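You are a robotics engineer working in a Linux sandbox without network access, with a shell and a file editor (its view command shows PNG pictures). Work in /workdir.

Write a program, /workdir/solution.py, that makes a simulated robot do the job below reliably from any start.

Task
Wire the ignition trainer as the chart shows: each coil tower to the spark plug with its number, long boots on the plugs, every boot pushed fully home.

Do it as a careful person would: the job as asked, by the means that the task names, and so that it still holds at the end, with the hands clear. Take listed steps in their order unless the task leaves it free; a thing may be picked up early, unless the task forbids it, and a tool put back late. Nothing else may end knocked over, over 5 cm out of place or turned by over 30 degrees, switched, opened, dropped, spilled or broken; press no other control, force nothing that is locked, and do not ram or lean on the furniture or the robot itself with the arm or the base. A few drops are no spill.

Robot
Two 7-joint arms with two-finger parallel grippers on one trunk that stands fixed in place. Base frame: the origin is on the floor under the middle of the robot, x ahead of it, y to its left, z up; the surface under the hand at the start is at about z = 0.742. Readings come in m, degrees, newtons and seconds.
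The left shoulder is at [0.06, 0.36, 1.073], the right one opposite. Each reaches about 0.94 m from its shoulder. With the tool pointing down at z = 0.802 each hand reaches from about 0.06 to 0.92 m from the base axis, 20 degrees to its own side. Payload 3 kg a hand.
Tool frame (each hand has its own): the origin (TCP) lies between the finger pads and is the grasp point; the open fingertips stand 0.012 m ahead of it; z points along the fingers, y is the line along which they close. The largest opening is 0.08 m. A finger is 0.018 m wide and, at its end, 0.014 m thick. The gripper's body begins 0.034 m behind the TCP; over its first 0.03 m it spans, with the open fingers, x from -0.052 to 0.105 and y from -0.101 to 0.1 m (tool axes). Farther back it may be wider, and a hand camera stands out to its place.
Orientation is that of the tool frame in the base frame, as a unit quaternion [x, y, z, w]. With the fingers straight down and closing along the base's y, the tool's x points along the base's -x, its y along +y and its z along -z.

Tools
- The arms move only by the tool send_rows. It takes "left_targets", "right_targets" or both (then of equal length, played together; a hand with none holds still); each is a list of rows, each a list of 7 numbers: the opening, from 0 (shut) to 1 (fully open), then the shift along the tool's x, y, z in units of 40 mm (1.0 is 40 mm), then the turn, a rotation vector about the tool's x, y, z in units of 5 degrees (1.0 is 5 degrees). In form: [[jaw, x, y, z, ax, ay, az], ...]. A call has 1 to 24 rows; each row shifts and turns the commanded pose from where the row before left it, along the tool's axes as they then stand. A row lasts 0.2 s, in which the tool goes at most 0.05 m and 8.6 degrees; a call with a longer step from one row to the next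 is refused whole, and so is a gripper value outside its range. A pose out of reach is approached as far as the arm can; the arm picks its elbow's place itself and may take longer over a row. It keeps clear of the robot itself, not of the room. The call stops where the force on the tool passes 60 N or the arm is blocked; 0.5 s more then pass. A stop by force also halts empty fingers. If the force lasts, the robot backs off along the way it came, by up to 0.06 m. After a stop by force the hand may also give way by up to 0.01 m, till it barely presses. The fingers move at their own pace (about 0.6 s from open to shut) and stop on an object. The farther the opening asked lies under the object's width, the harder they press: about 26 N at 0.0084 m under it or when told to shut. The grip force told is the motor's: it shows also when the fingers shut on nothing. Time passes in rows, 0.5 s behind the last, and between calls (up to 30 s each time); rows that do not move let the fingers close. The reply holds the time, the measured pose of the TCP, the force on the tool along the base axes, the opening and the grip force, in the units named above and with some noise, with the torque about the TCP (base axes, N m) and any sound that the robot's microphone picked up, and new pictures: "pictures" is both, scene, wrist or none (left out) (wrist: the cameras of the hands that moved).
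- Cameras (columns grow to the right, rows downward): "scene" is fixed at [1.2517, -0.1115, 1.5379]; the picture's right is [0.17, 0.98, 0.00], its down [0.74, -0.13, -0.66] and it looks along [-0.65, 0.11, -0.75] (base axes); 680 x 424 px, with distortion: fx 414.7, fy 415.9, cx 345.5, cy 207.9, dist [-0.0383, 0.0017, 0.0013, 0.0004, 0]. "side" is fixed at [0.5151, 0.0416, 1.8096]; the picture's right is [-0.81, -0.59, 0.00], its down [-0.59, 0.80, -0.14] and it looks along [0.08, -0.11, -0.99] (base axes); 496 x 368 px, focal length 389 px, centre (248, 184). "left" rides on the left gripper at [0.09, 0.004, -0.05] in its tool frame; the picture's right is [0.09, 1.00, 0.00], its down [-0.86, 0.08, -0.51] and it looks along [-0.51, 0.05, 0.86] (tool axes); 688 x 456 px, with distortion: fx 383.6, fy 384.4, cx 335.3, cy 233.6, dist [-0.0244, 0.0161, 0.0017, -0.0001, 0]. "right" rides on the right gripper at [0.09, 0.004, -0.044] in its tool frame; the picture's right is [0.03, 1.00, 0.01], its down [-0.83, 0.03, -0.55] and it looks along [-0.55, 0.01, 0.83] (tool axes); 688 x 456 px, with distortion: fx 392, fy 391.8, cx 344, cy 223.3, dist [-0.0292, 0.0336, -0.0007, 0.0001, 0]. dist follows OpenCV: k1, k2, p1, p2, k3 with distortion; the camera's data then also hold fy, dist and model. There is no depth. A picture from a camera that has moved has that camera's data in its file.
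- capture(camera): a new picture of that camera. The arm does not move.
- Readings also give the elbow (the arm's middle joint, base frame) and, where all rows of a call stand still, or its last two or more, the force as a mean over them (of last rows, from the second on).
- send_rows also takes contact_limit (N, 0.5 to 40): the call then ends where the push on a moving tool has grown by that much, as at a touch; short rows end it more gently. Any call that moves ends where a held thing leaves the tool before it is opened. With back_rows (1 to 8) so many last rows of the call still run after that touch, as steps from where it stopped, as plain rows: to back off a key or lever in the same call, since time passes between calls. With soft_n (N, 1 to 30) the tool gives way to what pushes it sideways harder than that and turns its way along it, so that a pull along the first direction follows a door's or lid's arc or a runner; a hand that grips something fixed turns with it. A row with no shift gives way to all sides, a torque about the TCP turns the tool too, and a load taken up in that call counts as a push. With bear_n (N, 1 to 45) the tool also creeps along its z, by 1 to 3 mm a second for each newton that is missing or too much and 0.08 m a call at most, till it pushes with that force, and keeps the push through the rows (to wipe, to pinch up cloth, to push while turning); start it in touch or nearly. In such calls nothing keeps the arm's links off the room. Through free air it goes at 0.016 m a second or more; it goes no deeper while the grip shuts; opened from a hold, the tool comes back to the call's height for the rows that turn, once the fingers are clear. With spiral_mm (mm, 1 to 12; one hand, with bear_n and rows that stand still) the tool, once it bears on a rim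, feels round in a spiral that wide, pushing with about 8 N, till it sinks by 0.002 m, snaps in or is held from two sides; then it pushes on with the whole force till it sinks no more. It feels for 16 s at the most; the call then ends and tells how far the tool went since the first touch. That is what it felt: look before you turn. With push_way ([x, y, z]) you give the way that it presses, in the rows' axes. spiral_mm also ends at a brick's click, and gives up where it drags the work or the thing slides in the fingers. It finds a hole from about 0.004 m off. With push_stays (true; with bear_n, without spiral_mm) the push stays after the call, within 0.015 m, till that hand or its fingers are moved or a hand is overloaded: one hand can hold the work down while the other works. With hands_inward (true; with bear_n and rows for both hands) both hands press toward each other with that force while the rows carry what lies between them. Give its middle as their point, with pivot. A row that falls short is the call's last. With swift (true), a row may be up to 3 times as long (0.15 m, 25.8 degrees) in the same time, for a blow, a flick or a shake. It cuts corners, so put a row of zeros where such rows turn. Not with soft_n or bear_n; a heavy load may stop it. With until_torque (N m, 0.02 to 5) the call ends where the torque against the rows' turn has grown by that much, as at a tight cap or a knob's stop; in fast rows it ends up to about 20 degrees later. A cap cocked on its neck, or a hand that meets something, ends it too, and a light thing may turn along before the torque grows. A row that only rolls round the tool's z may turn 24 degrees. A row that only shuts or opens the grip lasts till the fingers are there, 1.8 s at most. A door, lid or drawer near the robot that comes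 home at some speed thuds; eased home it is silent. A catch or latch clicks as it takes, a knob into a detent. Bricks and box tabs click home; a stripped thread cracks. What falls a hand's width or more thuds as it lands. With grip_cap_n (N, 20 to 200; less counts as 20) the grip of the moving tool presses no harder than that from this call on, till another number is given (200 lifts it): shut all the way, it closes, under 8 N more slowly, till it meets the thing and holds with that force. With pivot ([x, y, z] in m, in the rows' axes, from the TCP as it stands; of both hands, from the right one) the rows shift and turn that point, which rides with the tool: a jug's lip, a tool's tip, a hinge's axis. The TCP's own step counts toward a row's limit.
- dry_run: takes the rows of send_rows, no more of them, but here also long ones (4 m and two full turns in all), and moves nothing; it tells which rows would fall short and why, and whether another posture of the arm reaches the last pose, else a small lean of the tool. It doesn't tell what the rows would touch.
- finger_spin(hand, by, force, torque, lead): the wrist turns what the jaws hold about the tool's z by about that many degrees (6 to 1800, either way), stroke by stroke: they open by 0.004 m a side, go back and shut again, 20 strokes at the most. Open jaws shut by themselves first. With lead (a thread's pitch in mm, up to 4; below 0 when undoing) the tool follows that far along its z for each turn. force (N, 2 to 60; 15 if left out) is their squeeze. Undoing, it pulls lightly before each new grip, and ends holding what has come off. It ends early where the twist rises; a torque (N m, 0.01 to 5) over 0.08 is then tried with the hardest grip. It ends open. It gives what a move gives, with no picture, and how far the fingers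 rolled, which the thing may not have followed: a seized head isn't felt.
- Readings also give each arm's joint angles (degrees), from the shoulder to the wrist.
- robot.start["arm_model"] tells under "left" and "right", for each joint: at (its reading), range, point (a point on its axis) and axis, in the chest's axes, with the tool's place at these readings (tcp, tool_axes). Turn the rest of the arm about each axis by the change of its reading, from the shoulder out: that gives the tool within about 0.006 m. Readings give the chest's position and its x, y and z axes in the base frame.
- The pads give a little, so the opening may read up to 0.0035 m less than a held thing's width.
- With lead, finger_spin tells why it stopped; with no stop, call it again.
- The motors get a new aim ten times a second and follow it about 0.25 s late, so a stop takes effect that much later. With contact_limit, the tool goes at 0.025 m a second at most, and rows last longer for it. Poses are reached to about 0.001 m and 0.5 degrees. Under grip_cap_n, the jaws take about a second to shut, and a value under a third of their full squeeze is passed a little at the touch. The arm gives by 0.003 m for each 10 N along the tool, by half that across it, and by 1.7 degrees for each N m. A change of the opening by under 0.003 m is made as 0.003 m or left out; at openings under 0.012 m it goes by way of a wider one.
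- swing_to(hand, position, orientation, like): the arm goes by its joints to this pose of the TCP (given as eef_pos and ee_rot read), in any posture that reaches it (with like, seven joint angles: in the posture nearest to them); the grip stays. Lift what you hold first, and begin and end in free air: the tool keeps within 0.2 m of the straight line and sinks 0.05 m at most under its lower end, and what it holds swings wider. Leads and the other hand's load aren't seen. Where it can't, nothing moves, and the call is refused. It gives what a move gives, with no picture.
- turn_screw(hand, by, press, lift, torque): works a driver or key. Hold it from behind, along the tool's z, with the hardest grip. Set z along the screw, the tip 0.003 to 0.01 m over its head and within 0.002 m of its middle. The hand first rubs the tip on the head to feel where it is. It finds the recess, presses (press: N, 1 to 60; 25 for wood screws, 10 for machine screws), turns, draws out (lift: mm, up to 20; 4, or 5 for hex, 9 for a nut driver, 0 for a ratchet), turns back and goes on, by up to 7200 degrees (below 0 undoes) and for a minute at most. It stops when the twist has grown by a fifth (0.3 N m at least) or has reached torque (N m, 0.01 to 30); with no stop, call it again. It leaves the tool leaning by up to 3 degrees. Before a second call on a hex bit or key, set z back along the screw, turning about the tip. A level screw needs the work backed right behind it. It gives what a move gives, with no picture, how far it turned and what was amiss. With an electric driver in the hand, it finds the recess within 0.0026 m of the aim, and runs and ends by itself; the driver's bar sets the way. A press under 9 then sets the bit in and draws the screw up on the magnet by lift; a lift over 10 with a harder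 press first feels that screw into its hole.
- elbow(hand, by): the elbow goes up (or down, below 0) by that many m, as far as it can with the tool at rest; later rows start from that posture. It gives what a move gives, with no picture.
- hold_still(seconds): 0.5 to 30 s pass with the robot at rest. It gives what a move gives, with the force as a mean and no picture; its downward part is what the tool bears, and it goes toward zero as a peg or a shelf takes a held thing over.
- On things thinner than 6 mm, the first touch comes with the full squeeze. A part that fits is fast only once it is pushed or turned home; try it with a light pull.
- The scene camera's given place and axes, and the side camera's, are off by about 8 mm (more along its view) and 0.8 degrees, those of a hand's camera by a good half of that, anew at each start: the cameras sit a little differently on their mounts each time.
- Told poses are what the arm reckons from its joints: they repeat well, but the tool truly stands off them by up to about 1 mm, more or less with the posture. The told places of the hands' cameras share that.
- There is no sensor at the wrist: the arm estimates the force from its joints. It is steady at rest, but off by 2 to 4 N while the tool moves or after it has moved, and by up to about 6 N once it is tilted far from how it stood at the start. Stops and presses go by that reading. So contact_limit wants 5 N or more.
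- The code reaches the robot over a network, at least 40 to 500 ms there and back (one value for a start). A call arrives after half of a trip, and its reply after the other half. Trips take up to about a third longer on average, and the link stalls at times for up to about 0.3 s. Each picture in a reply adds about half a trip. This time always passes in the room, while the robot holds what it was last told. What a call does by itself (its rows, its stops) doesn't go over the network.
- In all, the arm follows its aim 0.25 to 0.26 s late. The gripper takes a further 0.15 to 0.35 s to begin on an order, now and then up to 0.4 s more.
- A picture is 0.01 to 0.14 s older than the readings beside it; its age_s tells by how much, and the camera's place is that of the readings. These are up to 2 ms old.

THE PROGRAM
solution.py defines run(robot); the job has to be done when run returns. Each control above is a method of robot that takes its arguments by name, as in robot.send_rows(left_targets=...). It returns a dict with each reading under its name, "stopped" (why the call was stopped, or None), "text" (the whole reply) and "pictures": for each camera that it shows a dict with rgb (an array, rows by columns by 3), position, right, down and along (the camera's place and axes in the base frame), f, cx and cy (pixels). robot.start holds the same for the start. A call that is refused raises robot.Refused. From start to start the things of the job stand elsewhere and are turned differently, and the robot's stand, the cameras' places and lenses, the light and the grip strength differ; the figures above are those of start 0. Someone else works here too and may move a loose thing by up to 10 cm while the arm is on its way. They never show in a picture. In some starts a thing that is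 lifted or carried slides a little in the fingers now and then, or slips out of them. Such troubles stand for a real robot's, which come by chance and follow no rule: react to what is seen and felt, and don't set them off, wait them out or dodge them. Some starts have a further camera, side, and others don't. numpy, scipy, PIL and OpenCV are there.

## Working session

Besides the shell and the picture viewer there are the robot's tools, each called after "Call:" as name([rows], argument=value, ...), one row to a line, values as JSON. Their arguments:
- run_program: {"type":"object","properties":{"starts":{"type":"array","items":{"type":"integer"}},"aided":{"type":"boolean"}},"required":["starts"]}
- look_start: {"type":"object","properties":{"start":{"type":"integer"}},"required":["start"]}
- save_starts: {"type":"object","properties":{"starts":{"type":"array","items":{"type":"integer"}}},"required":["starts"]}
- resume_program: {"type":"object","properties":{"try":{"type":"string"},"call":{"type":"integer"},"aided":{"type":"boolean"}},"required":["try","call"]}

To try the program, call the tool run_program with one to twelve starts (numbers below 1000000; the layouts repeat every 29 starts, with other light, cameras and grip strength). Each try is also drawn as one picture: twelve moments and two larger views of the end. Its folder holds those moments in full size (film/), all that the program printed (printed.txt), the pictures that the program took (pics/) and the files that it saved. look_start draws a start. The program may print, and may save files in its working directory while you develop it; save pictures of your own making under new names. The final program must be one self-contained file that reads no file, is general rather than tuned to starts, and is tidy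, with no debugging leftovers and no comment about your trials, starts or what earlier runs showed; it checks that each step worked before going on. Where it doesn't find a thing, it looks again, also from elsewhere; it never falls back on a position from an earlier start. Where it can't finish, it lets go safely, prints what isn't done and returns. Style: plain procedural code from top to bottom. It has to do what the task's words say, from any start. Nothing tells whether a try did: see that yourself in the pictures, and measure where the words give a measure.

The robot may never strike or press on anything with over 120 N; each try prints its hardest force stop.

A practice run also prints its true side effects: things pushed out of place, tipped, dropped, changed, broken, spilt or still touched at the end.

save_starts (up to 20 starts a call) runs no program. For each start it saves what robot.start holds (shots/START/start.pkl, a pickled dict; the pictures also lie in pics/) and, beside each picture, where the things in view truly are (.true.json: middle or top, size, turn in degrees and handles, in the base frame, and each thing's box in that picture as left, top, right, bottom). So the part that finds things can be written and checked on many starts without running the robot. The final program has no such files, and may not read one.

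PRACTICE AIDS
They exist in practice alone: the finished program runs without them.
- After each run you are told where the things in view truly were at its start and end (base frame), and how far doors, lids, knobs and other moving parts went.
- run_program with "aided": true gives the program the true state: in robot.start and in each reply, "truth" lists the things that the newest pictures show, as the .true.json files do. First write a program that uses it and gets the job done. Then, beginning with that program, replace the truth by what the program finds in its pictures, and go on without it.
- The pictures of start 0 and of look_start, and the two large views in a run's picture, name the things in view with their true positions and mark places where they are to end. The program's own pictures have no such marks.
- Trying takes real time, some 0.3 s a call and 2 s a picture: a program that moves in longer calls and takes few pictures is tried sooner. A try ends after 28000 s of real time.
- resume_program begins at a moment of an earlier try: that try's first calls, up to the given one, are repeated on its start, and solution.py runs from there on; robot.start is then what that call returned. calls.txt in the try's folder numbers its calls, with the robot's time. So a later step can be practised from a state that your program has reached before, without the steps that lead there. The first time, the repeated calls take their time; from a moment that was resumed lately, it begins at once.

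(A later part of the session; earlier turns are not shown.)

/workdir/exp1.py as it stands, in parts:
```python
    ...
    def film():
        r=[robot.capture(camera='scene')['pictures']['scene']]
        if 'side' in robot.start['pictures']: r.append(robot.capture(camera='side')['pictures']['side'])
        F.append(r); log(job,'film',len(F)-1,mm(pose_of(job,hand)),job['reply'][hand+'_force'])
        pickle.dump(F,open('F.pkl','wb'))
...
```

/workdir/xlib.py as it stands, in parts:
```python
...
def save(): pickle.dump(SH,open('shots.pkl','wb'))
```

Call:
run_program(starts=[117,118,121,124,128,130,131,132,134,135,137,144])

```text
start 117: the program ran to its end; ended at 1652 s after 593 calls; force stops 0; side effects: none; picture: runs/037_start117/film.png
truly, at the start (base frame, m): ignition lead middle [0.331, 0.323, 0.752]; long boot middle [0.277, 0.212, 0.756], turned -168.0 degrees; short boot middle [0.327, 0.187, 0.758], turned 144.0 degrees; ignition lead middle [0.454, -0.05, 0.759]; long boot middle [0.364, 0.034, 0.756], turned -126.0 degrees; short boot middle [0.374, 0.054, 0.759], turned -109.0 degrees; ignition lead middle [0.334, -0.345, 0.752]; long boot middle [0.307, -0.223, 0.756], turned -150.0 degrees; short boot middle [0.355, -0.213, 0.758], turned 148.0 degrees; ignition lead middle [0.564, 0.347, 0.752]; long boot middle [0.475, 0.261, 0.756], turned -167.0 degrees; short boot middle [0.509, 0.225, 0.758], turned 115.0 degrees; ignition lead middle [0.49, -0.051, 0.759]; long boot middle [0.538, -0.16, 0.757], turned 23.0 degrees; short boot middle [0.567, -0.157, 0.759], turned 13.0 degrees; ignition lead middle [0.571, -0.399, 0.752]
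truly, at the end (base frame, m): ignition lead middle [0.475, 0.061, 0.799]; long boot middle [0.564, 0.211, 0.8], turned 153.0 degrees; short boot middle [0.563, -0.092, 0.8], turned 86.0 degrees; ignition lead middle [0.444, 0.077, 0.779]; long boot middle [0.562, 0.152, 0.8], turned 81.0 degrees; short boot middle [0.565, -0.009, 0.8], turned 105.0 degrees; ignition lead middle [0.449, -0.123, 0.779]; long boot middle [0.55, -0.207, 0.8], turned -57.0 degrees; short boot middle [0.564, -0.047, 0.8], turned 100.0 degrees; ignition lead middle [0.467, 0.176, 0.78]; long boot middle [0.566, 0.271, 0.8], turned 94.0 degrees; short boot middle [0.568, 0.074, 0.8], turned 88.0 degrees; ignition lead middle [0.468, -0.112, 0.798]; long boot middle [0.548, -0.267, 0.8], turned -93.0 degrees; short boot middle [0.567, 0.035, 0.8], turned 98.0 degrees; ignition lead middle [0.458, -0.22, 0.778]
All six leads are fitted.

start 118: the program ran to its end; ended at 1410 s after 534 calls; force stops 0; side effects: none; picture: runs/037_start118/film.png
truly, at the start (base frame, m): ignition lead middle [0.636, 0.352, 0.744]; long boot middle [0.553, 0.254, 0.745], turned 153.0 degrees; short boot middle [0.612, 0.219, 0.748], turned -178.0 degrees; ignition lead middle [0.444, 0.014, 0.739]; long boot middle [0.523, 0.125, 0.745], turned -51.0 degrees; short boot middle [0.584, 0.023, 0.747], turned -73.0 degrees; ignition lead middle [0.474, -0.366, 0.741]; long boot middle [0.442, -0.246, 0.745], turned -148.0 degrees; short boot middle [0.49, -0.233, 0.746], turned 150.0 degrees; ignition lead middle [0.681, 0.308, 0.741]; long boot middle [0.698, 0.185, 0.745], turned -126.0 degrees; short boot middle [0.747, 0.192, 0.746], turned 157.0 degrees; ignition lead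 middle [0.734, -0.12, 0.741]; long boot middle [0.677, -0.23, 0.745], turned 107.0 degrees; short boot middle [0.72, -0.254, 0.746], turned 89.0 degrees; ignition lead middle [0.669, -0.227, 0.748]
truly, at the end (base frame, m): ignition lead middle [0.693, 0.17, 0.782]; long boot middle [0.809, 0.247, 0.789], turned 86.0 degrees; short boot middle [0.777, 0.052, 0.789], turned 73.0 degrees; ignition lead middle [0.624, -0.12, 0.766]; long boot middle [0.707, -0.221, 0.788], turned -95.0 degrees; short boot middle [0.751, -0.067, 0.789], turned 87.0 degrees; ignition lead middle [0.607, -0.22, 0.782]; long boot middle [0.683, -0.339, 0.789], turned 22.0 degrees; short boot middle [0.733, -0.148, 0.789], turned 80.0 degrees; ignition lead middle [0.667, 0.074, 0.766]; long boot middle [0.785, 0.129, 0.788], turned 88.0 degrees; short boot middle [0.758, -0.029, 0.789], turned 69.0 degrees; ignition lead middle [0.685, 0.055, 0.786]; long boot middle [0.796, 0.188, 0.789], turned 81.0 degrees; short boot middle [0.741, -0.11, 0.789], turned 71.0 degrees; ignition lead middle [0.635, -0.111, 0.777]
All six leads are fitted.

start 121: the program ran to its end; ended at 1340 s after 517 calls; force stops 0; side effects: none; picture: runs/037_start121/film.png
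truly, at the start (base frame, m): ignition lead middle [0.562, 0.297, 0.752]; long boot middle [0.527, 0.178, 0.756], turned -138.0 degrees; short boot middle [0.574, 0.164, 0.757], turned 144.0 degrees; ignition lead middle [0.603, -0.069, 0.752]; long boot middle [0.547, 0.041, 0.756], turned -133.0 degrees; short boot middle [0.59, 0.065, 0.757], turned 122.0 degrees; ignition lead middle [0.52, -0.422, 0.752]; long boot middle [0.474, -0.307, 0.756], turned -141.0 degrees; short boot middle [0.52, -0.288, 0.757], turned 157.0 degrees; ignition lead middle [0.805, 0.243, 0.756]; long boot middle [0.728, 0.151, 0.756], turned 143.0 degrees; short boot middle [0.754, 0.12, 0.763], turned 144.0 degrees; ignition lead middle [0.72, 0.036, 0.752]; long boot middle [0.657, -0.072, 0.756], turned -85.0 degrees; short boot middle [0.7, -0.096, 0.757], turned 125.0 degrees; ignition lead middle [0.64, -0.296, 0.752]
truly, at the end (base frame, m): ignition lead middle [0.688, 0.018, 0.798]; long boot middle [0.791, 0.158, 0.8], turned -77.0 degrees; short boot middle [0.766, -0.144, 0.8], turned -92.0 degrees; ignition lead middle [0.651, -0.167, 0.779]; long boot middle [0.744, -0.258, 0.8], turned -97.0 degrees; short boot middle [0.772, -0.1, 0.8], turned 84.0 degrees; ignition lead middle [0.67, -0.157, 0.797]; long boot middle [0.739, -0.317, 0.799], turned -89.0 degrees; short boot middle [0.78, -0.018, 0.8], turned 89.0 degrees; ignition lead middle [0.689, 0.129, 0.783]; long boot middle [0.795, 0.218, 0.799], turned -179.0 degrees; short boot middle [0.785, 0.021, 0.8], turned 83.0 degrees; ignition lead middle [0.673, 0.031, 0.776]; long boot middle [0.783, 0.099, 0.799], turned 172.0 degrees; short boot middle [0.776, -0.061, 0.799], turned -106.0 degrees; ignition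 lead middle [0.647, -0.268, 0.778]
All six leads are fitted.

start 124: the program ran to its end; ended at 2716 s after 1094 calls; force stops 0; side effects: none; picture: runs/037_start124/film.png
truly, at the start (base frame, m): ignition lead middle [0.382, 0.156, 0.751]; long boot middle [0.363, 0.034, 0.755], turned -135.0 degrees; short boot middle [0.427, 0.027, 0.757], turned 174.0 degrees; ignition lead middle [0.352, -0.272, 0.753]; long boot middle [0.382, -0.208, 0.756], turned -83.0 degrees; short boot middle [0.378, -0.163, 0.762], turned 18.0 degrees; ignition lead middle [0.427, -0.546, 0.755]; long boot middle [0.365, -0.44, 0.755], turned 22.0 degrees; short boot middle [0.381, -0.426, 0.758], turned 16.0 degrees; ignition lead middle [0.629, 0.16, 0.755]; long boot middle [0.589, 0.052, 0.755], turned 157.0 degrees; short boot middle [0.619, 0.026, 0.758], turned -171.0 degrees; ignition lead middle [0.577, -0.14, 0.751]; long boot middle [0.469, -0.199, 0.755], turned 149.0 degrees; short boot middle [0.522, -0.267, 0.757], turned 70.0 degrees; ignition lead middle [0.51, -0.554, 0.756]
truly, at the end (base frame, m): ignition lead middle [0.543, -0.083, 0.8]; long boot middle [0.623, 0.073, 0.799], turned 102.0 degrees; short boot middle [0.645, -0.229, 0.799], turned 89.0 degrees; ignition lead middle [0.514, 0.026, 0.781]; long boot middle [0.62, 0.133, 0.799], turned 92.0 degrees; short boot middle [0.637, -0.063, 0.799], turned -85.0 degrees; ignition lead middle [0.555, -0.256, 0.806]; long boot middle [0.643, -0.405, 0.799], turned -155.0 degrees; ignition lead middle [0.545, -0.374, 0.801]; long boot middle [0.648, -0.465, 0.799], turned 90.0 degrees; short boot middle [0.646, -0.267, 0.799], turned 90.0 degrees; ignition lead middle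 [0.527, -0.065, 0.778]; long boot middle [0.625, 0.013, 0.799], turned -108.0 degrees; short boot middle [0.641, -0.146, 0.799], turned 100.0 degrees; ignition lead middle [0.522, -0.269, 0.778]; long boot middle [0.642, -0.345, 0.799], turned 107.0 degrees
All six leads are fitted.

start 128: the program ran to its end; ended at 1590 s after 632 calls; force stops 0; side effects: none; picture: runs/037_start128/film.png
truly, at the start (base frame, m): ignition lead middle [0.43, 0.274, 0.748]; long boot middle [0.386, 0.16, 0.75], turned 170.0 degrees; short boot middle [0.416, 0.142, 0.752], turned -149.0 degrees; ignition lead middle [0.363, -0.126, 0.746]; long boot middle [0.384, -0.004, 0.75], turned -166.0 degrees; short boot middle [0.432, -0.012, 0.751], turned 123.0 degrees; ignition lead middle [0.397, -0.457, 0.746]; long boot middle [0.392, -0.333, 0.75], turned -164.0 degrees; short boot middle [0.441, -0.331, 0.751], turned 133.0 degrees; ignition lead middle [0.486, 0.24, 0.751]; long boot middle [0.557, 0.145, 0.751], turned 42.0 degrees; short boot middle [0.58, 0.152, 0.752], turned 10.0 degrees; ignition lead middle [0.545, -0.038, 0.746]; long boot middle [0.485, -0.146, 0.75], turned -150.0 degrees; short boot middle [0.528, -0.17, 0.751], turned 132.0 degrees; ignition lead middle [0.501, -0.474, 0.746]
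truly, at the end (base frame, m): ignition lead middle [0.568, 0.017, 0.792]; long boot middle [0.667, 0.159, 0.793], turned -91.0 degrees; short boot middle [0.646, -0.143, 0.794], turned 76.0 degrees; ignition lead middle [0.552, -0.158, 0.796]; long boot middle [0.62, -0.316, 0.793], turned -98.0 degrees; short boot middle [0.658, -0.017, 0.794], turned 96.0 degrees; ignition lead middle [0.53, -0.168, 0.775]; long boot middle [0.626, -0.257, 0.793], turned 30.0 degrees; short boot middle [0.651, -0.099, 0.793], turned 86.0 degrees; ignition lead middle [0.539, 0.029, 0.772]; long boot middle [0.661, 0.1, 0.793], turned 4.0 degrees; short boot middle [0.655, -0.061, 0.793], turned 79.0 degrees; ignition lead middle [0.565, 0.13, 0.792]; long boot middle [0.673, 0.219, 0.793], turned 103.0 degrees; short boot middle [0.662, 0.022, 0.793], turned 81.0 degrees; ignition lead middle [0.511, -0.268, 0.785]
All six leads are fitted.

start 130: the program ran to its end; ended at 1438 s after 541 calls; force stops 0; side effects: none; picture: runs/037_start130/film.png
truly, at the start (base frame, m): ignition lead middle [0.471, 0.249, 0.74]; long boot middle [0.401, 0.148, 0.742], turned -22.0 degrees; short boot middle [0.438, 0.119, 0.743], turned -22.0 degrees; ignition lead middle [0.358, -0.255, 0.738]; long boot middle [0.386, -0.134, 0.742], turned -172.0 degrees; short boot middle [0.434, -0.145, 0.743], turned 121.0 degrees; ignition lead middle [0.454, -0.479, 0.738]; long boot middle [0.356, -0.387, 0.742], turned -129.0 degrees; short boot middle [0.461, -0.339, 0.743], turned 164.0 degrees; ignition lead middle [0.528, 0.245, 0.74]; long boot middle [0.538, 0.126, 0.743], turned -45.0 degrees; short boot middle [0.569, 0.117, 0.743], turned 15.0 degrees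; ignition lead middle [0.479, -0.063, 0.738]; long boot middle [0.561, -0.154, 0.742], turned -111.0 degrees; short boot middle [0.587, -0.125, 0.743], turned 115.0 degrees; ignition lead middle [0.585, -0.342, 0.738]
truly, at the end (base frame, m): ignition lead middle [0.552, 0.067, 0.78]; long boot middle [0.658, 0.157, 0.786], turned -101.0 degrees; ignition lead middle [0.542, -0.221, 0.779]; long boot middle [0.615, -0.38, 0.786], turned -97.0 degrees; short boot middle [0.648, -0.079, 0.785], turned 82.0 degrees; ignition lead middle [0.521, -0.332, 0.77]; long boot middle [0.61, -0.44, 0.786], turned -67.0 degrees; short boot middle [0.635, -0.244, 0.786], turned 86.0 degrees; ignition lead middle [0.539, -0.033, 0.768]; long boot middle [0.648, 0.038, 0.786], turned -125.0 degrees; short boot middle [0.644, -0.123, 0.786], turned 85.0 degrees; ignition lead middle [0.545, -0.05, 0.779]; long boot middle [0.653, 0.097, 0.786], turned -80.0 degrees; short boot middle [0.638, -0.206, 0.786], turned 84.0 degrees; ignition lead middle [0.524, -0.232, 0.762]; long boot middle [0.62, -0.32, 0.785], turned 0.0 degrees
All six leads are fitted.

start 131: the program ran to its end; ended at 1600 s after 543 calls; force stops 0; side effects: none; picture: runs/037_start131/film.png
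truly, at the start (base frame, m): ignition lead middle [0.401, 0.312, 0.745]; long boot middle [0.428, 0.191, 0.749], turned -155.0 degrees; short boot middle [0.476, 0.202, 0.75], turned -170.0 degrees; ignition lead middle [0.509, -0.09, 0.745]; long boot middle [0.478, 0.027, 0.749], turned -136.0 degrees; short boot middle [0.524, 0.045, 0.75], turned 110.0 degrees; ignition lead middle [0.43, -0.415, 0.747]; long boot middle [0.453, -0.293, 0.749], turned -21.0 degrees; short boot middle [0.494, -0.299, 0.752], turned -78.0 degrees; ignition lead middle [0.662, 0.376, 0.745]; long boot middle [0.629, 0.257, 0.749], turned -137.0 degrees; short boot middle [0.676, 0.244, 0.75], turned 145.0 degrees; ignition lead middle [0.707, -0.094, 0.745]; long boot middle [0.673, -0.208, 0.749], turned -130.0 degrees; short boot middle [0.717, -0.23, 0.75], turned 92.0 degrees; ignition lead middle [0.512, -0.293, 0.745]
truly, at the end (base frame, m): ignition lead middle [0.59, 0.172, 0.785]; long boot middle [0.684, 0.275, 0.792], turned -83.0 degrees; short boot middle [0.702, 0.078, 0.793], turned 88.0 degrees; ignition lead middle [0.597, -0.131, 0.772]; long boot middle [0.704, -0.204, 0.792], turned -73.0 degrees; short boot middle [0.706, -0.044, 0.792], turned 90.0 degrees; ignition lead middle [0.615, -0.114, 0.793]; long boot middle [0.706, -0.263, 0.792], turned -114.0 degrees; short boot middle [0.703, 0.04, 0.793], turned 97.0 degrees; ignition lead middle [0.59, 0.073, 0.769]; long boot middle [0.69, 0.155, 0.792], turned 97.0 degrees; short boot middle [0.704, -0.004, 0.793], turned 87.0 degrees; ignition lead middle [0.611, 0.059, 0.787]; long boot middle [0.688, 0.215, 0.792], turned -81.0 degrees; short boot middle [0.707, -0.087, 0.793], turned 78.0 degrees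; ignition lead middle [0.608, -0.229, 0.771]
All six leads are fitted.

start 132: the program ran to its end; ended at 1560 s after 534 calls; force stops 0; side effects: none; picture: runs/037_start132/film.png
truly, at the start (base frame, m): ignition lead middle [0.516, 0.123, 0.744]; long boot middle [0.402, 0.181, 0.748], turned -136.0 degrees; short boot middle [0.395, 0.064, 0.75], turned -25.0 degrees; ignition lead middle [0.503, -0.099, 0.744]; long boot middle [0.427, 0.003, 0.748], turned -129.0 degrees; short boot middle [0.459, 0.005, 0.75], turned -95.0 degrees; ignition lead middle [0.472, -0.379, 0.744]; long boot middle [0.416, -0.262, 0.748], turned -140.0 degrees; short boot middle [0.515, -0.245, 0.75], turned 123.0 degrees; ignition lead middle [0.683, 0.351, 0.744]; long boot middle [0.605, 0.254, 0.748], turned -160.0 degrees; short boot middle [0.644, 0.224, 0.75], turned 122.0 degrees; ignition lead middle [0.632, 0.062, 0.744]; long boot middle [0.547, -0.029, 0.748], turned -178.0 degrees; short boot middle [0.577, -0.059, 0.75], turned 119.0 degrees; ignition lead middle [0.605, -0.314, 0.744]
truly, at the end (base frame, m): ignition lead middle [0.579, 0.142, 0.779]; long boot middle [0.672, 0.238, 0.792], turned -125.0 degrees; short boot middle [0.684, 0.041, 0.793], turned 85.0 degrees; ignition lead middle [0.592, -0.147, 0.789]; long boot middle [0.684, -0.3, 0.792], turned -105.0 degrees; short boot middle [0.685, 0.003, 0.793], turned 135.0 degrees; ignition lead middle [0.578, -0.16, 0.771]; long boot middle [0.683, -0.24, 0.792], turned 75.0 degrees; short boot middle [0.688, -0.08, 0.792], turned 94.0 degrees; ignition lead middle [0.595, 0.025, 0.784]; long boot middle [0.674, 0.178, 0.792], turned -79.0 degrees; short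 boot middle [0.689, -0.124, 0.792], turned 88.0 degrees; ignition lead middle [0.575, 0.038, 0.767]; long boot middle [0.675, 0.119, 0.792], turned 161.0 degrees; short boot middle [0.687, -0.041, 0.792], turned 89.0 degrees; ignition lead middle [0.587, -0.263, 0.77]
All six leads are fitted.

start 134: the program ran to its end; ended at 1480 s after 591 calls; force stops 0; side effects: none; picture: runs/037_start134/film.png
truly, at the start (base frame, m): ignition lead middle [0.394, 0.254, 0.746]; long boot middle [0.355, 0.136, 0.75], turned -139.0 degrees; short boot middle [0.402, 0.121, 0.751], turned 143.0 degrees; ignition lead middle [0.453, -0.196, 0.746]; long boot middle [0.397, -0.085, 0.75], turned -136.0 degrees; short boot middle [0.441, -0.063, 0.751], turned 162.0 degrees; ignition lead middle [0.437, -0.473, 0.746]; long boot middle [0.422, -0.349, 0.75], turned -156.0 degrees; short boot middle [0.471, -0.344, 0.751], turned 142.0 degrees; ignition lead middle [0.475, 0.298, 0.746]; long boot middle [0.46, 0.174, 0.75], turned -128.0 degrees; short boot middle [0.509, 0.169, 0.751], turned 154.0 degrees; ignition lead middle [0.624, -0.068, 0.746]; long boot middle [0.612, -0.19, 0.75], turned -131.0 degrees; short boot middle [0.661, -0.197, 0.751], turned 109.0 degrees; ignition lead middle [0.532, -0.31, 0.746]
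truly, at the end (base frame, m): ignition lead middle [0.485, 0.136, 0.788]; long boot middle [0.565, 0.249, 0.793], turned -65.0 degrees; short boot middle [0.607, 0.056, 0.794], turned 90.0 degrees; ignition lead middle [0.53, -0.163, 0.773]; long boot middle [0.645, -0.224, 0.793], turned -64.0 degrees; short boot middle [0.627, -0.065, 0.793], turned 157.0 degrees; ignition lead middle [0.546, -0.147, 0.792]; long boot middle [0.655, -0.283, 0.793], turned -112.0 degrees; short boot middle [0.614, 0.017, 0.793], turned 111.0 degrees; ignition lead middle [0.498, 0.036, 0.771]; long boot middle [0.587, 0.13, 0.793], turned 132.0 degrees; short boot middle [0.621, -0.026, 0.793], turned 106.0 degrees; ignition lead middle [0.509, 0.023, 0.783]; long boot middle [0.577, 0.189, 0.793], turned 39.0 degrees; short boot middle [0.635, -0.108, 0.793], turned 96.0 degrees; ignition lead middle [0.554, -0.261, 0.771]
All six leads are fitted.

start 135: the program ran to its end; ended at 1345 s after 516 calls; force stops 0; side effects: none; picture: runs/037_start135/film.png
truly, at the start (base frame, m): ignition lead middle [0.422, 0.325, 0.735]; long boot middle [0.37, 0.212, 0.739], turned -146.0 degrees; short boot middle [0.414, 0.192, 0.741], turned 136.0 degrees; ignition lead middle [0.45, -0.129, 0.74]; long boot middle [0.46, -0.017, 0.742], turned -143.0 degrees; short boot middle [0.424, -0.053, 0.741], turned 46.0 degrees; ignition lead middle [0.443, -0.367, 0.735]; long boot middle [0.421, -0.244, 0.739], turned -153.0 degrees; short boot middle [0.469, -0.236, 0.741], turned 145.0 degrees; ignition lead middle [0.625, 0.247, 0.735]; long boot middle [0.586, 0.132, 0.739], turned -140.0 degrees; short boot middle [0.631, 0.112, 0.741], turned 93.0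 degrees; ignition lead middle [0.559, -0.029, 0.735]; long boot middle [0.532, -0.149, 0.739], turned -151.0 degrees; short boot middle [0.577, -0.161, 0.741], turned 107.0 degrees; ignition lead middle [0.551, -0.349, 0.735]
truly, at the end (base frame, m): ignition lead middle [0.553, 0.039, 0.779]; long boot middle [0.627, 0.196, 0.783], turned -80.0 degrees; short boot middle [0.654, -0.106, 0.783], turned 87.0 degrees; ignition lead middle [0.532, 0.044, 0.763]; long boot middle [0.629, 0.136, 0.783], turned 92.0 degrees; short boot middle [0.649, -0.023, 0.783], turned 82.0 degrees; ignition lead middle [0.544, -0.147, 0.764]; long boot middle [0.653, -0.222, 0.783], turned 51.0 degrees; short boot middle [0.651, -0.061, 0.783], turned 92.0 degrees; ignition lead middle [0.532, 0.154, 0.764]; long boot middle [0.623, 0.256, 0.783], turned -160.0 degrees; short boot middle [0.643, 0.06, 0.783], turned 94.0 degrees; ignition lead middle [0.563, -0.134, 0.786]; long boot middle [0.656, -0.281, 0.783], turned -79.0 degrees; short boot middle [0.646, 0.021, 0.783], turned 94.0 degrees; ignition lead middle [0.558, -0.25, 0.761]
All six leads are fitted.

start 137: the program ran to its end; ended at 1545 s after 590 calls; force stops 0; side effects: none; picture: runs/037_start137/film.png
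truly, at the start (base frame, m): ignition lead middle [0.371, 0.248, 0.752]; long boot middle [0.315, 0.137, 0.756], turned -166.0 degrees; short boot middle [0.384, 0.11, 0.757], turned 121.0 degrees; ignition lead middle [0.523, -0.135, 0.752]; long boot middle [0.403, -0.13, 0.756], turned -29.0 degrees; short boot middle [0.396, -0.087, 0.757], turned -174.0 degrees; ignition lead middle [0.537, -0.406, 0.752]; long boot middle [0.439, -0.322, 0.756], turned -124.0 degrees; short boot middle [0.481, -0.288, 0.757], turned -146.0 degrees; ignition lead middle [0.519, 0.132, 0.752]; long boot middle [0.553, 0.013, 0.756], turned -102.0 degrees; short boot middle [0.6, 0.026, 0.757], turned 177.0 degrees; ignition lead middle [0.508, 0.041, 0.752]; long boot middle [0.523, -0.069, 0.756], turned -42.0 degrees; short boot middle [0.57, -0.08, 0.757], turned 116.0 degrees; ignition lead middle [0.699, -0.453, 0.752]
truly, at the end (base frame, m): ignition lead middle [0.465, 0.139, 0.795]; long boot middle [0.541, 0.257, 0.8], turned 114.0 degrees; short boot middle [0.591, 0.065, 0.8], turned 97.0 degrees; ignition lead middle [0.523, -0.154, 0.777]; long boot middle [0.64, -0.212, 0.8], turned -35.0 degrees; short boot middle [0.616, -0.053, 0.8], turned 92.0 degrees; ignition lead middle [0.548, -0.252, 0.793]; long boot middle [0.665, -0.329, 0.8], turned -67.0 degrees; short boot middle [0.633, -0.134, 0.8], turned 103.0 degrees; ignition lead middle [0.5, 0.031, 0.795]; long boot middle [0.554, 0.198, 0.8], turned 102.0 degrees; short boot middle [0.624, -0.097, 0.8], turned 85.0 degrees; ignition lead middle [0.47, 0.055, 0.777]; long boot middle [0.566, 0.139, 0.8], turned -40.0 degrees; short boot middle [0.607, -0.016, 0.799], turned 92.0 degrees; ignition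 lead middle [0.539, -0.137, 0.799]
All six leads are fitted.

start 144: the program ran to its end; ended at 1298 s after 518 calls; force stops 0; side effects: none; picture: runs/037_start144/film.png
truly, at the start (base frame, m): ignition lead middle [0.425, 0.308, 0.748]; long boot middle [0.534, 0.245, 0.754], turned -98.0 degrees; short boot middle [0.558, 0.299, 0.755], turned -105.0 degrees; ignition lead middle [0.563, -0.056, 0.75]; long boot middle [0.496, 0.048, 0.754], turned -130.0 degrees; short boot middle [0.537, 0.075, 0.755], turned 169.0 degrees; ignition lead middle [0.421, -0.302, 0.75]; long boot middle [0.442, -0.177, 0.754], turned -173.0 degrees; short boot middle [0.503, -0.196, 0.755], turned 114.0 degrees; ignition lead middle [0.683, 0.286, 0.75]; long boot middle [0.58, 0.211, 0.754], turned -172.0 degrees; short boot middle [0.631, 0.161, 0.755], turned 133.0 degrees; ignition lead middle [0.632, 0.101, 0.75]; long boot middle [0.662, 0.003, 0.754], turned 21.0 degrees; short boot middle [0.71, 0.009, 0.755], turned -165.0 degrees; ignition lead middle [0.564, -0.343, 0.75]
truly, at the end (base frame, m): ignition lead middle [0.639, 0.202, 0.785]; long boot middle [0.744, 0.292, 0.797], turned -116.0 degrees; short boot middle [0.737, 0.095, 0.798], turned 74.0 degrees; ignition lead middle [0.61, -0.096, 0.776]; long boot middle [0.706, -0.185, 0.798], turned -91.0 degrees; short boot middle [0.728, -0.026, 0.798], turned 15.0 degrees; ignition lead middle [0.629, -0.086, 0.794]; long boot middle [0.702, -0.245, 0.798], turned -95.0 degrees; short boot middle [0.734, 0.056, 0.798], turned 87.0 degrees; ignition lead middle [0.626, 0.102, 0.774]; long boot middle [0.734, 0.172, 0.797], turned -180.0 degrees; short boot middle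 [0.731, 0.012, 0.798], turned 83.0 degrees; ignition lead middle [0.641, 0.08, 0.799]; long boot middle [0.74, 0.232, 0.798], turned -91.0 degrees; short boot middle [0.724, -0.071, 0.798], turned 87.0 degrees; ignition lead middle [0.609, -0.198, 0.775]
All six leads are fitted.
```

```bash
cd /workdir && cmp solution.py final_v6.py && echo same && wc -l solution.py && python3 -m py_compile solution.py && echo compiled && ls runs | tail -15 && grep -nE "open\(|imwrite|\.save\(|pickle|truth|np\.load" solution.py | head; for d in runs/037_*; do echo $d; tail -2 $d/printed.txt; done
```

```text
same
1387 solution.py
compiled
036_start90
036_start91
036_start98
037_start117
037_start118
037_start121
037_start124
037_start128
037_start130
037_start131
037_start132
037_start134
037_start135
037_start137
037_start144
runs/037_start117
All six leads are fitted.
runs/037_start118
All six leads are fitted.
runs/037_start121
All six leads are fitted.
runs/037_start124
All six leads are fitted.
runs/037_start128
All six leads are fitted.
runs/037_start130
All six leads are fitted.
runs/037_start131
All six leads are fitted.
runs/037_start132
All six leads are fitted.
runs/037_start134
All six leads are fitted.
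runs/037_start135
All six leads are fitted.
runs/037_start137
All six leads are fitted.
runs/037_start144
All six leads are fitted.
```

```bash
cd /workdir && ls runs/037_start124 runs/037_start124/film; ls runs/037_start124/pics | tail -8; grep -ciE "thud" runs/037_*/calls.txt; head -5 runs/037_start124/calls.txt
```

```text
runs/037_start124:
calls.txt
film
film.png
pics
printed.txt
solution.py

runs/037_start124/film:
00_0s.png
01_58s.png
02_153s.png
03_264s.png
04_423s.png
05_660s.png
06_918s.png
07_1201s.png
08_1489s.png
09_1838s.png
10_2278s.png
11_2716s.png
975_right.json
975_right.png
979_right.json
979_right.png
996_right.json
996_right.png
999_left.json
999_left.png
runs/037_start117/calls.txt:0
runs/037_start118/calls.txt:0
runs/037_start121/calls.txt:0
runs/037_start124/calls.txt:0
runs/037_start128/calls.txt:0
runs/037_start130/calls.txt:0
runs/037_start131/calls.txt:0
runs/037_start132/calls.txt:0
runs/037_start134/calls.txt:0
runs/037_start135/calls.txt:0
runs/037_start137/calls.txt:0
runs/037_start144/calls.txt:0
1 2.6 s send_rows
2 2.8 s capture
3 3.2 s capture
4 12.1 s send_rows
5 14.4 s send_rows
```

```bash
cd /workdir && python3 -c "
from PIL import Image, ImageDraw
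import glob
ds=sorted(glob.glob('runs/037_*'))
print(Image.open(ds[0]+'/film.png').size)
ims=[]
for d in ds:
    f=sorted(glob.glob(d+'/film/11_*'))[0]
    im=Image.open(f).convert('RGB'); print(d,im.size)
    ImageDraw.Draw(im).text((5,5),d,fill=(255,0,0)); ims.append(im)
w,h=ims[0].size
for k in range(2):
    M=Image.new('RGB',(w*2,h*3))
    for i,im in enumerate(ims[k*6:k*6+6]): M.paste(im.resize((w,h)),((i%2)*w,(i//2)*h))
    M.save(f'/tmp/end037_{k}.png')
"
```

```text
(1280, 1000)
runs/037_start117 (640, 400)
runs/037_start118 (640, 400)
runs/037_start121 (640, 400)
runs/037_start124 (640, 400)
runs/037_start128 (640, 400)
runs/037_start130 (640, 400)
runs/037_start131 (640, 400)
runs/037_start132 (640, 400)
runs/037_start134 (640, 400)
runs/037_start135 (640, 400)
runs/037_start137 (640, 400)
runs/037_start144 (640, 400)
```

View /workdir/runs/037_start124/film.png

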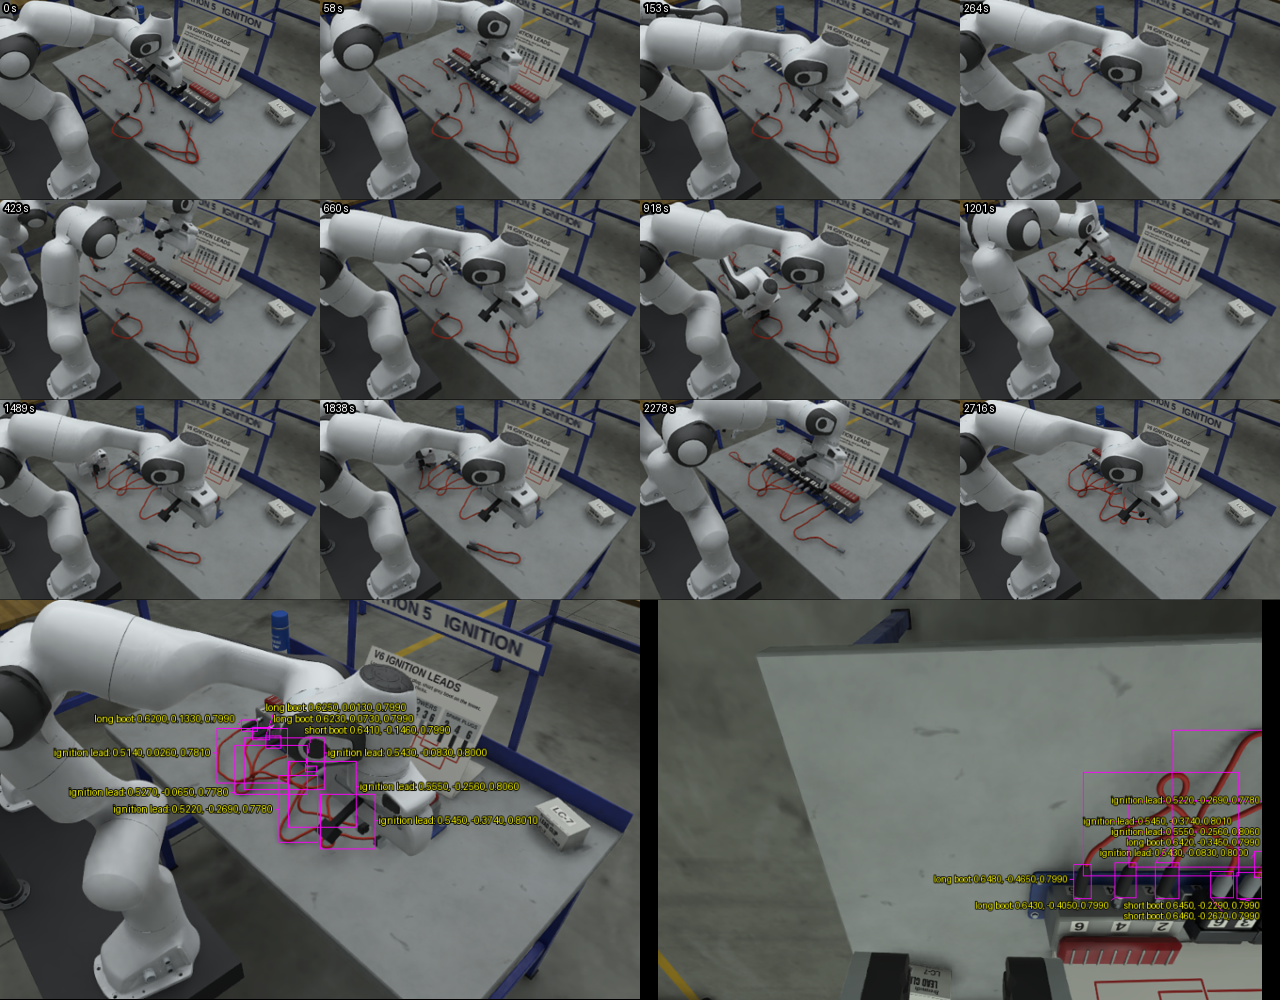

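```bash
cd /workdir && for d in runs/037_*; do echo $d $(ls $d/pics/*.png | xargs -n1 basename | sort -n | tail -4); done; python3 -c "
from PIL import Image, ImageDraw
import glob,os
ds=sorted(glob.glob('runs/037_*'))
for k in range(3):
    M=Image.new('RGB',(560*3,372*4))
    for r,d in enumerate(ds[k*4:k*4+4]):
        fs=sorted(glob.glob(d+'/pics/*.png'),key=lambda f:int(os.path.basename(f).split('_')[0]))[-3:]
        for c,f in enumerate(fs):
            im=Image.open(f).convert('RGB').resize((560,372))
            ImageDraw.Draw(im).text((5,5),f,fill=(255,255,0)); M.paste(im,(c*560,r*372))
    M.save(f'/tmp/last037_{k}.png')
"
```

```text
runs/037_start117 631_left.png 636_left.png 640_left.png 644_left.png
runs/037_start118 574_left.png 578_left.png 582_left.png 586_left.png
runs/037_start121 554_left.png 558_left.png 562_left.png 566_left.png
runs/037_start124 1146_left.png 1150_left.png 1154_left.png 1158_left.png
runs/037_start128 671_left.png 675_left.png 679_left.png 683_left.png
runs/037_start130 580_left.png 584_left.png 588_left.png 593_left.png
runs/037_start131 584_left.png 588_left.png 592_left.png 596_left.png
runs/037_start132 575_left.png 579_left.png 583_left.png 587_left.png
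runs/037_start134 633_left.png 637_left.png 642_left.png 646_left.png
runs/037_start135 555_left.png 559_left.png 563_left.png 567_left.png
runs/037_start137 630_left.png 635_left.png 639_left.png 643_left.png
runs/037_start144 555_left.png 559_left.png 563_left.png 567_left.png
```

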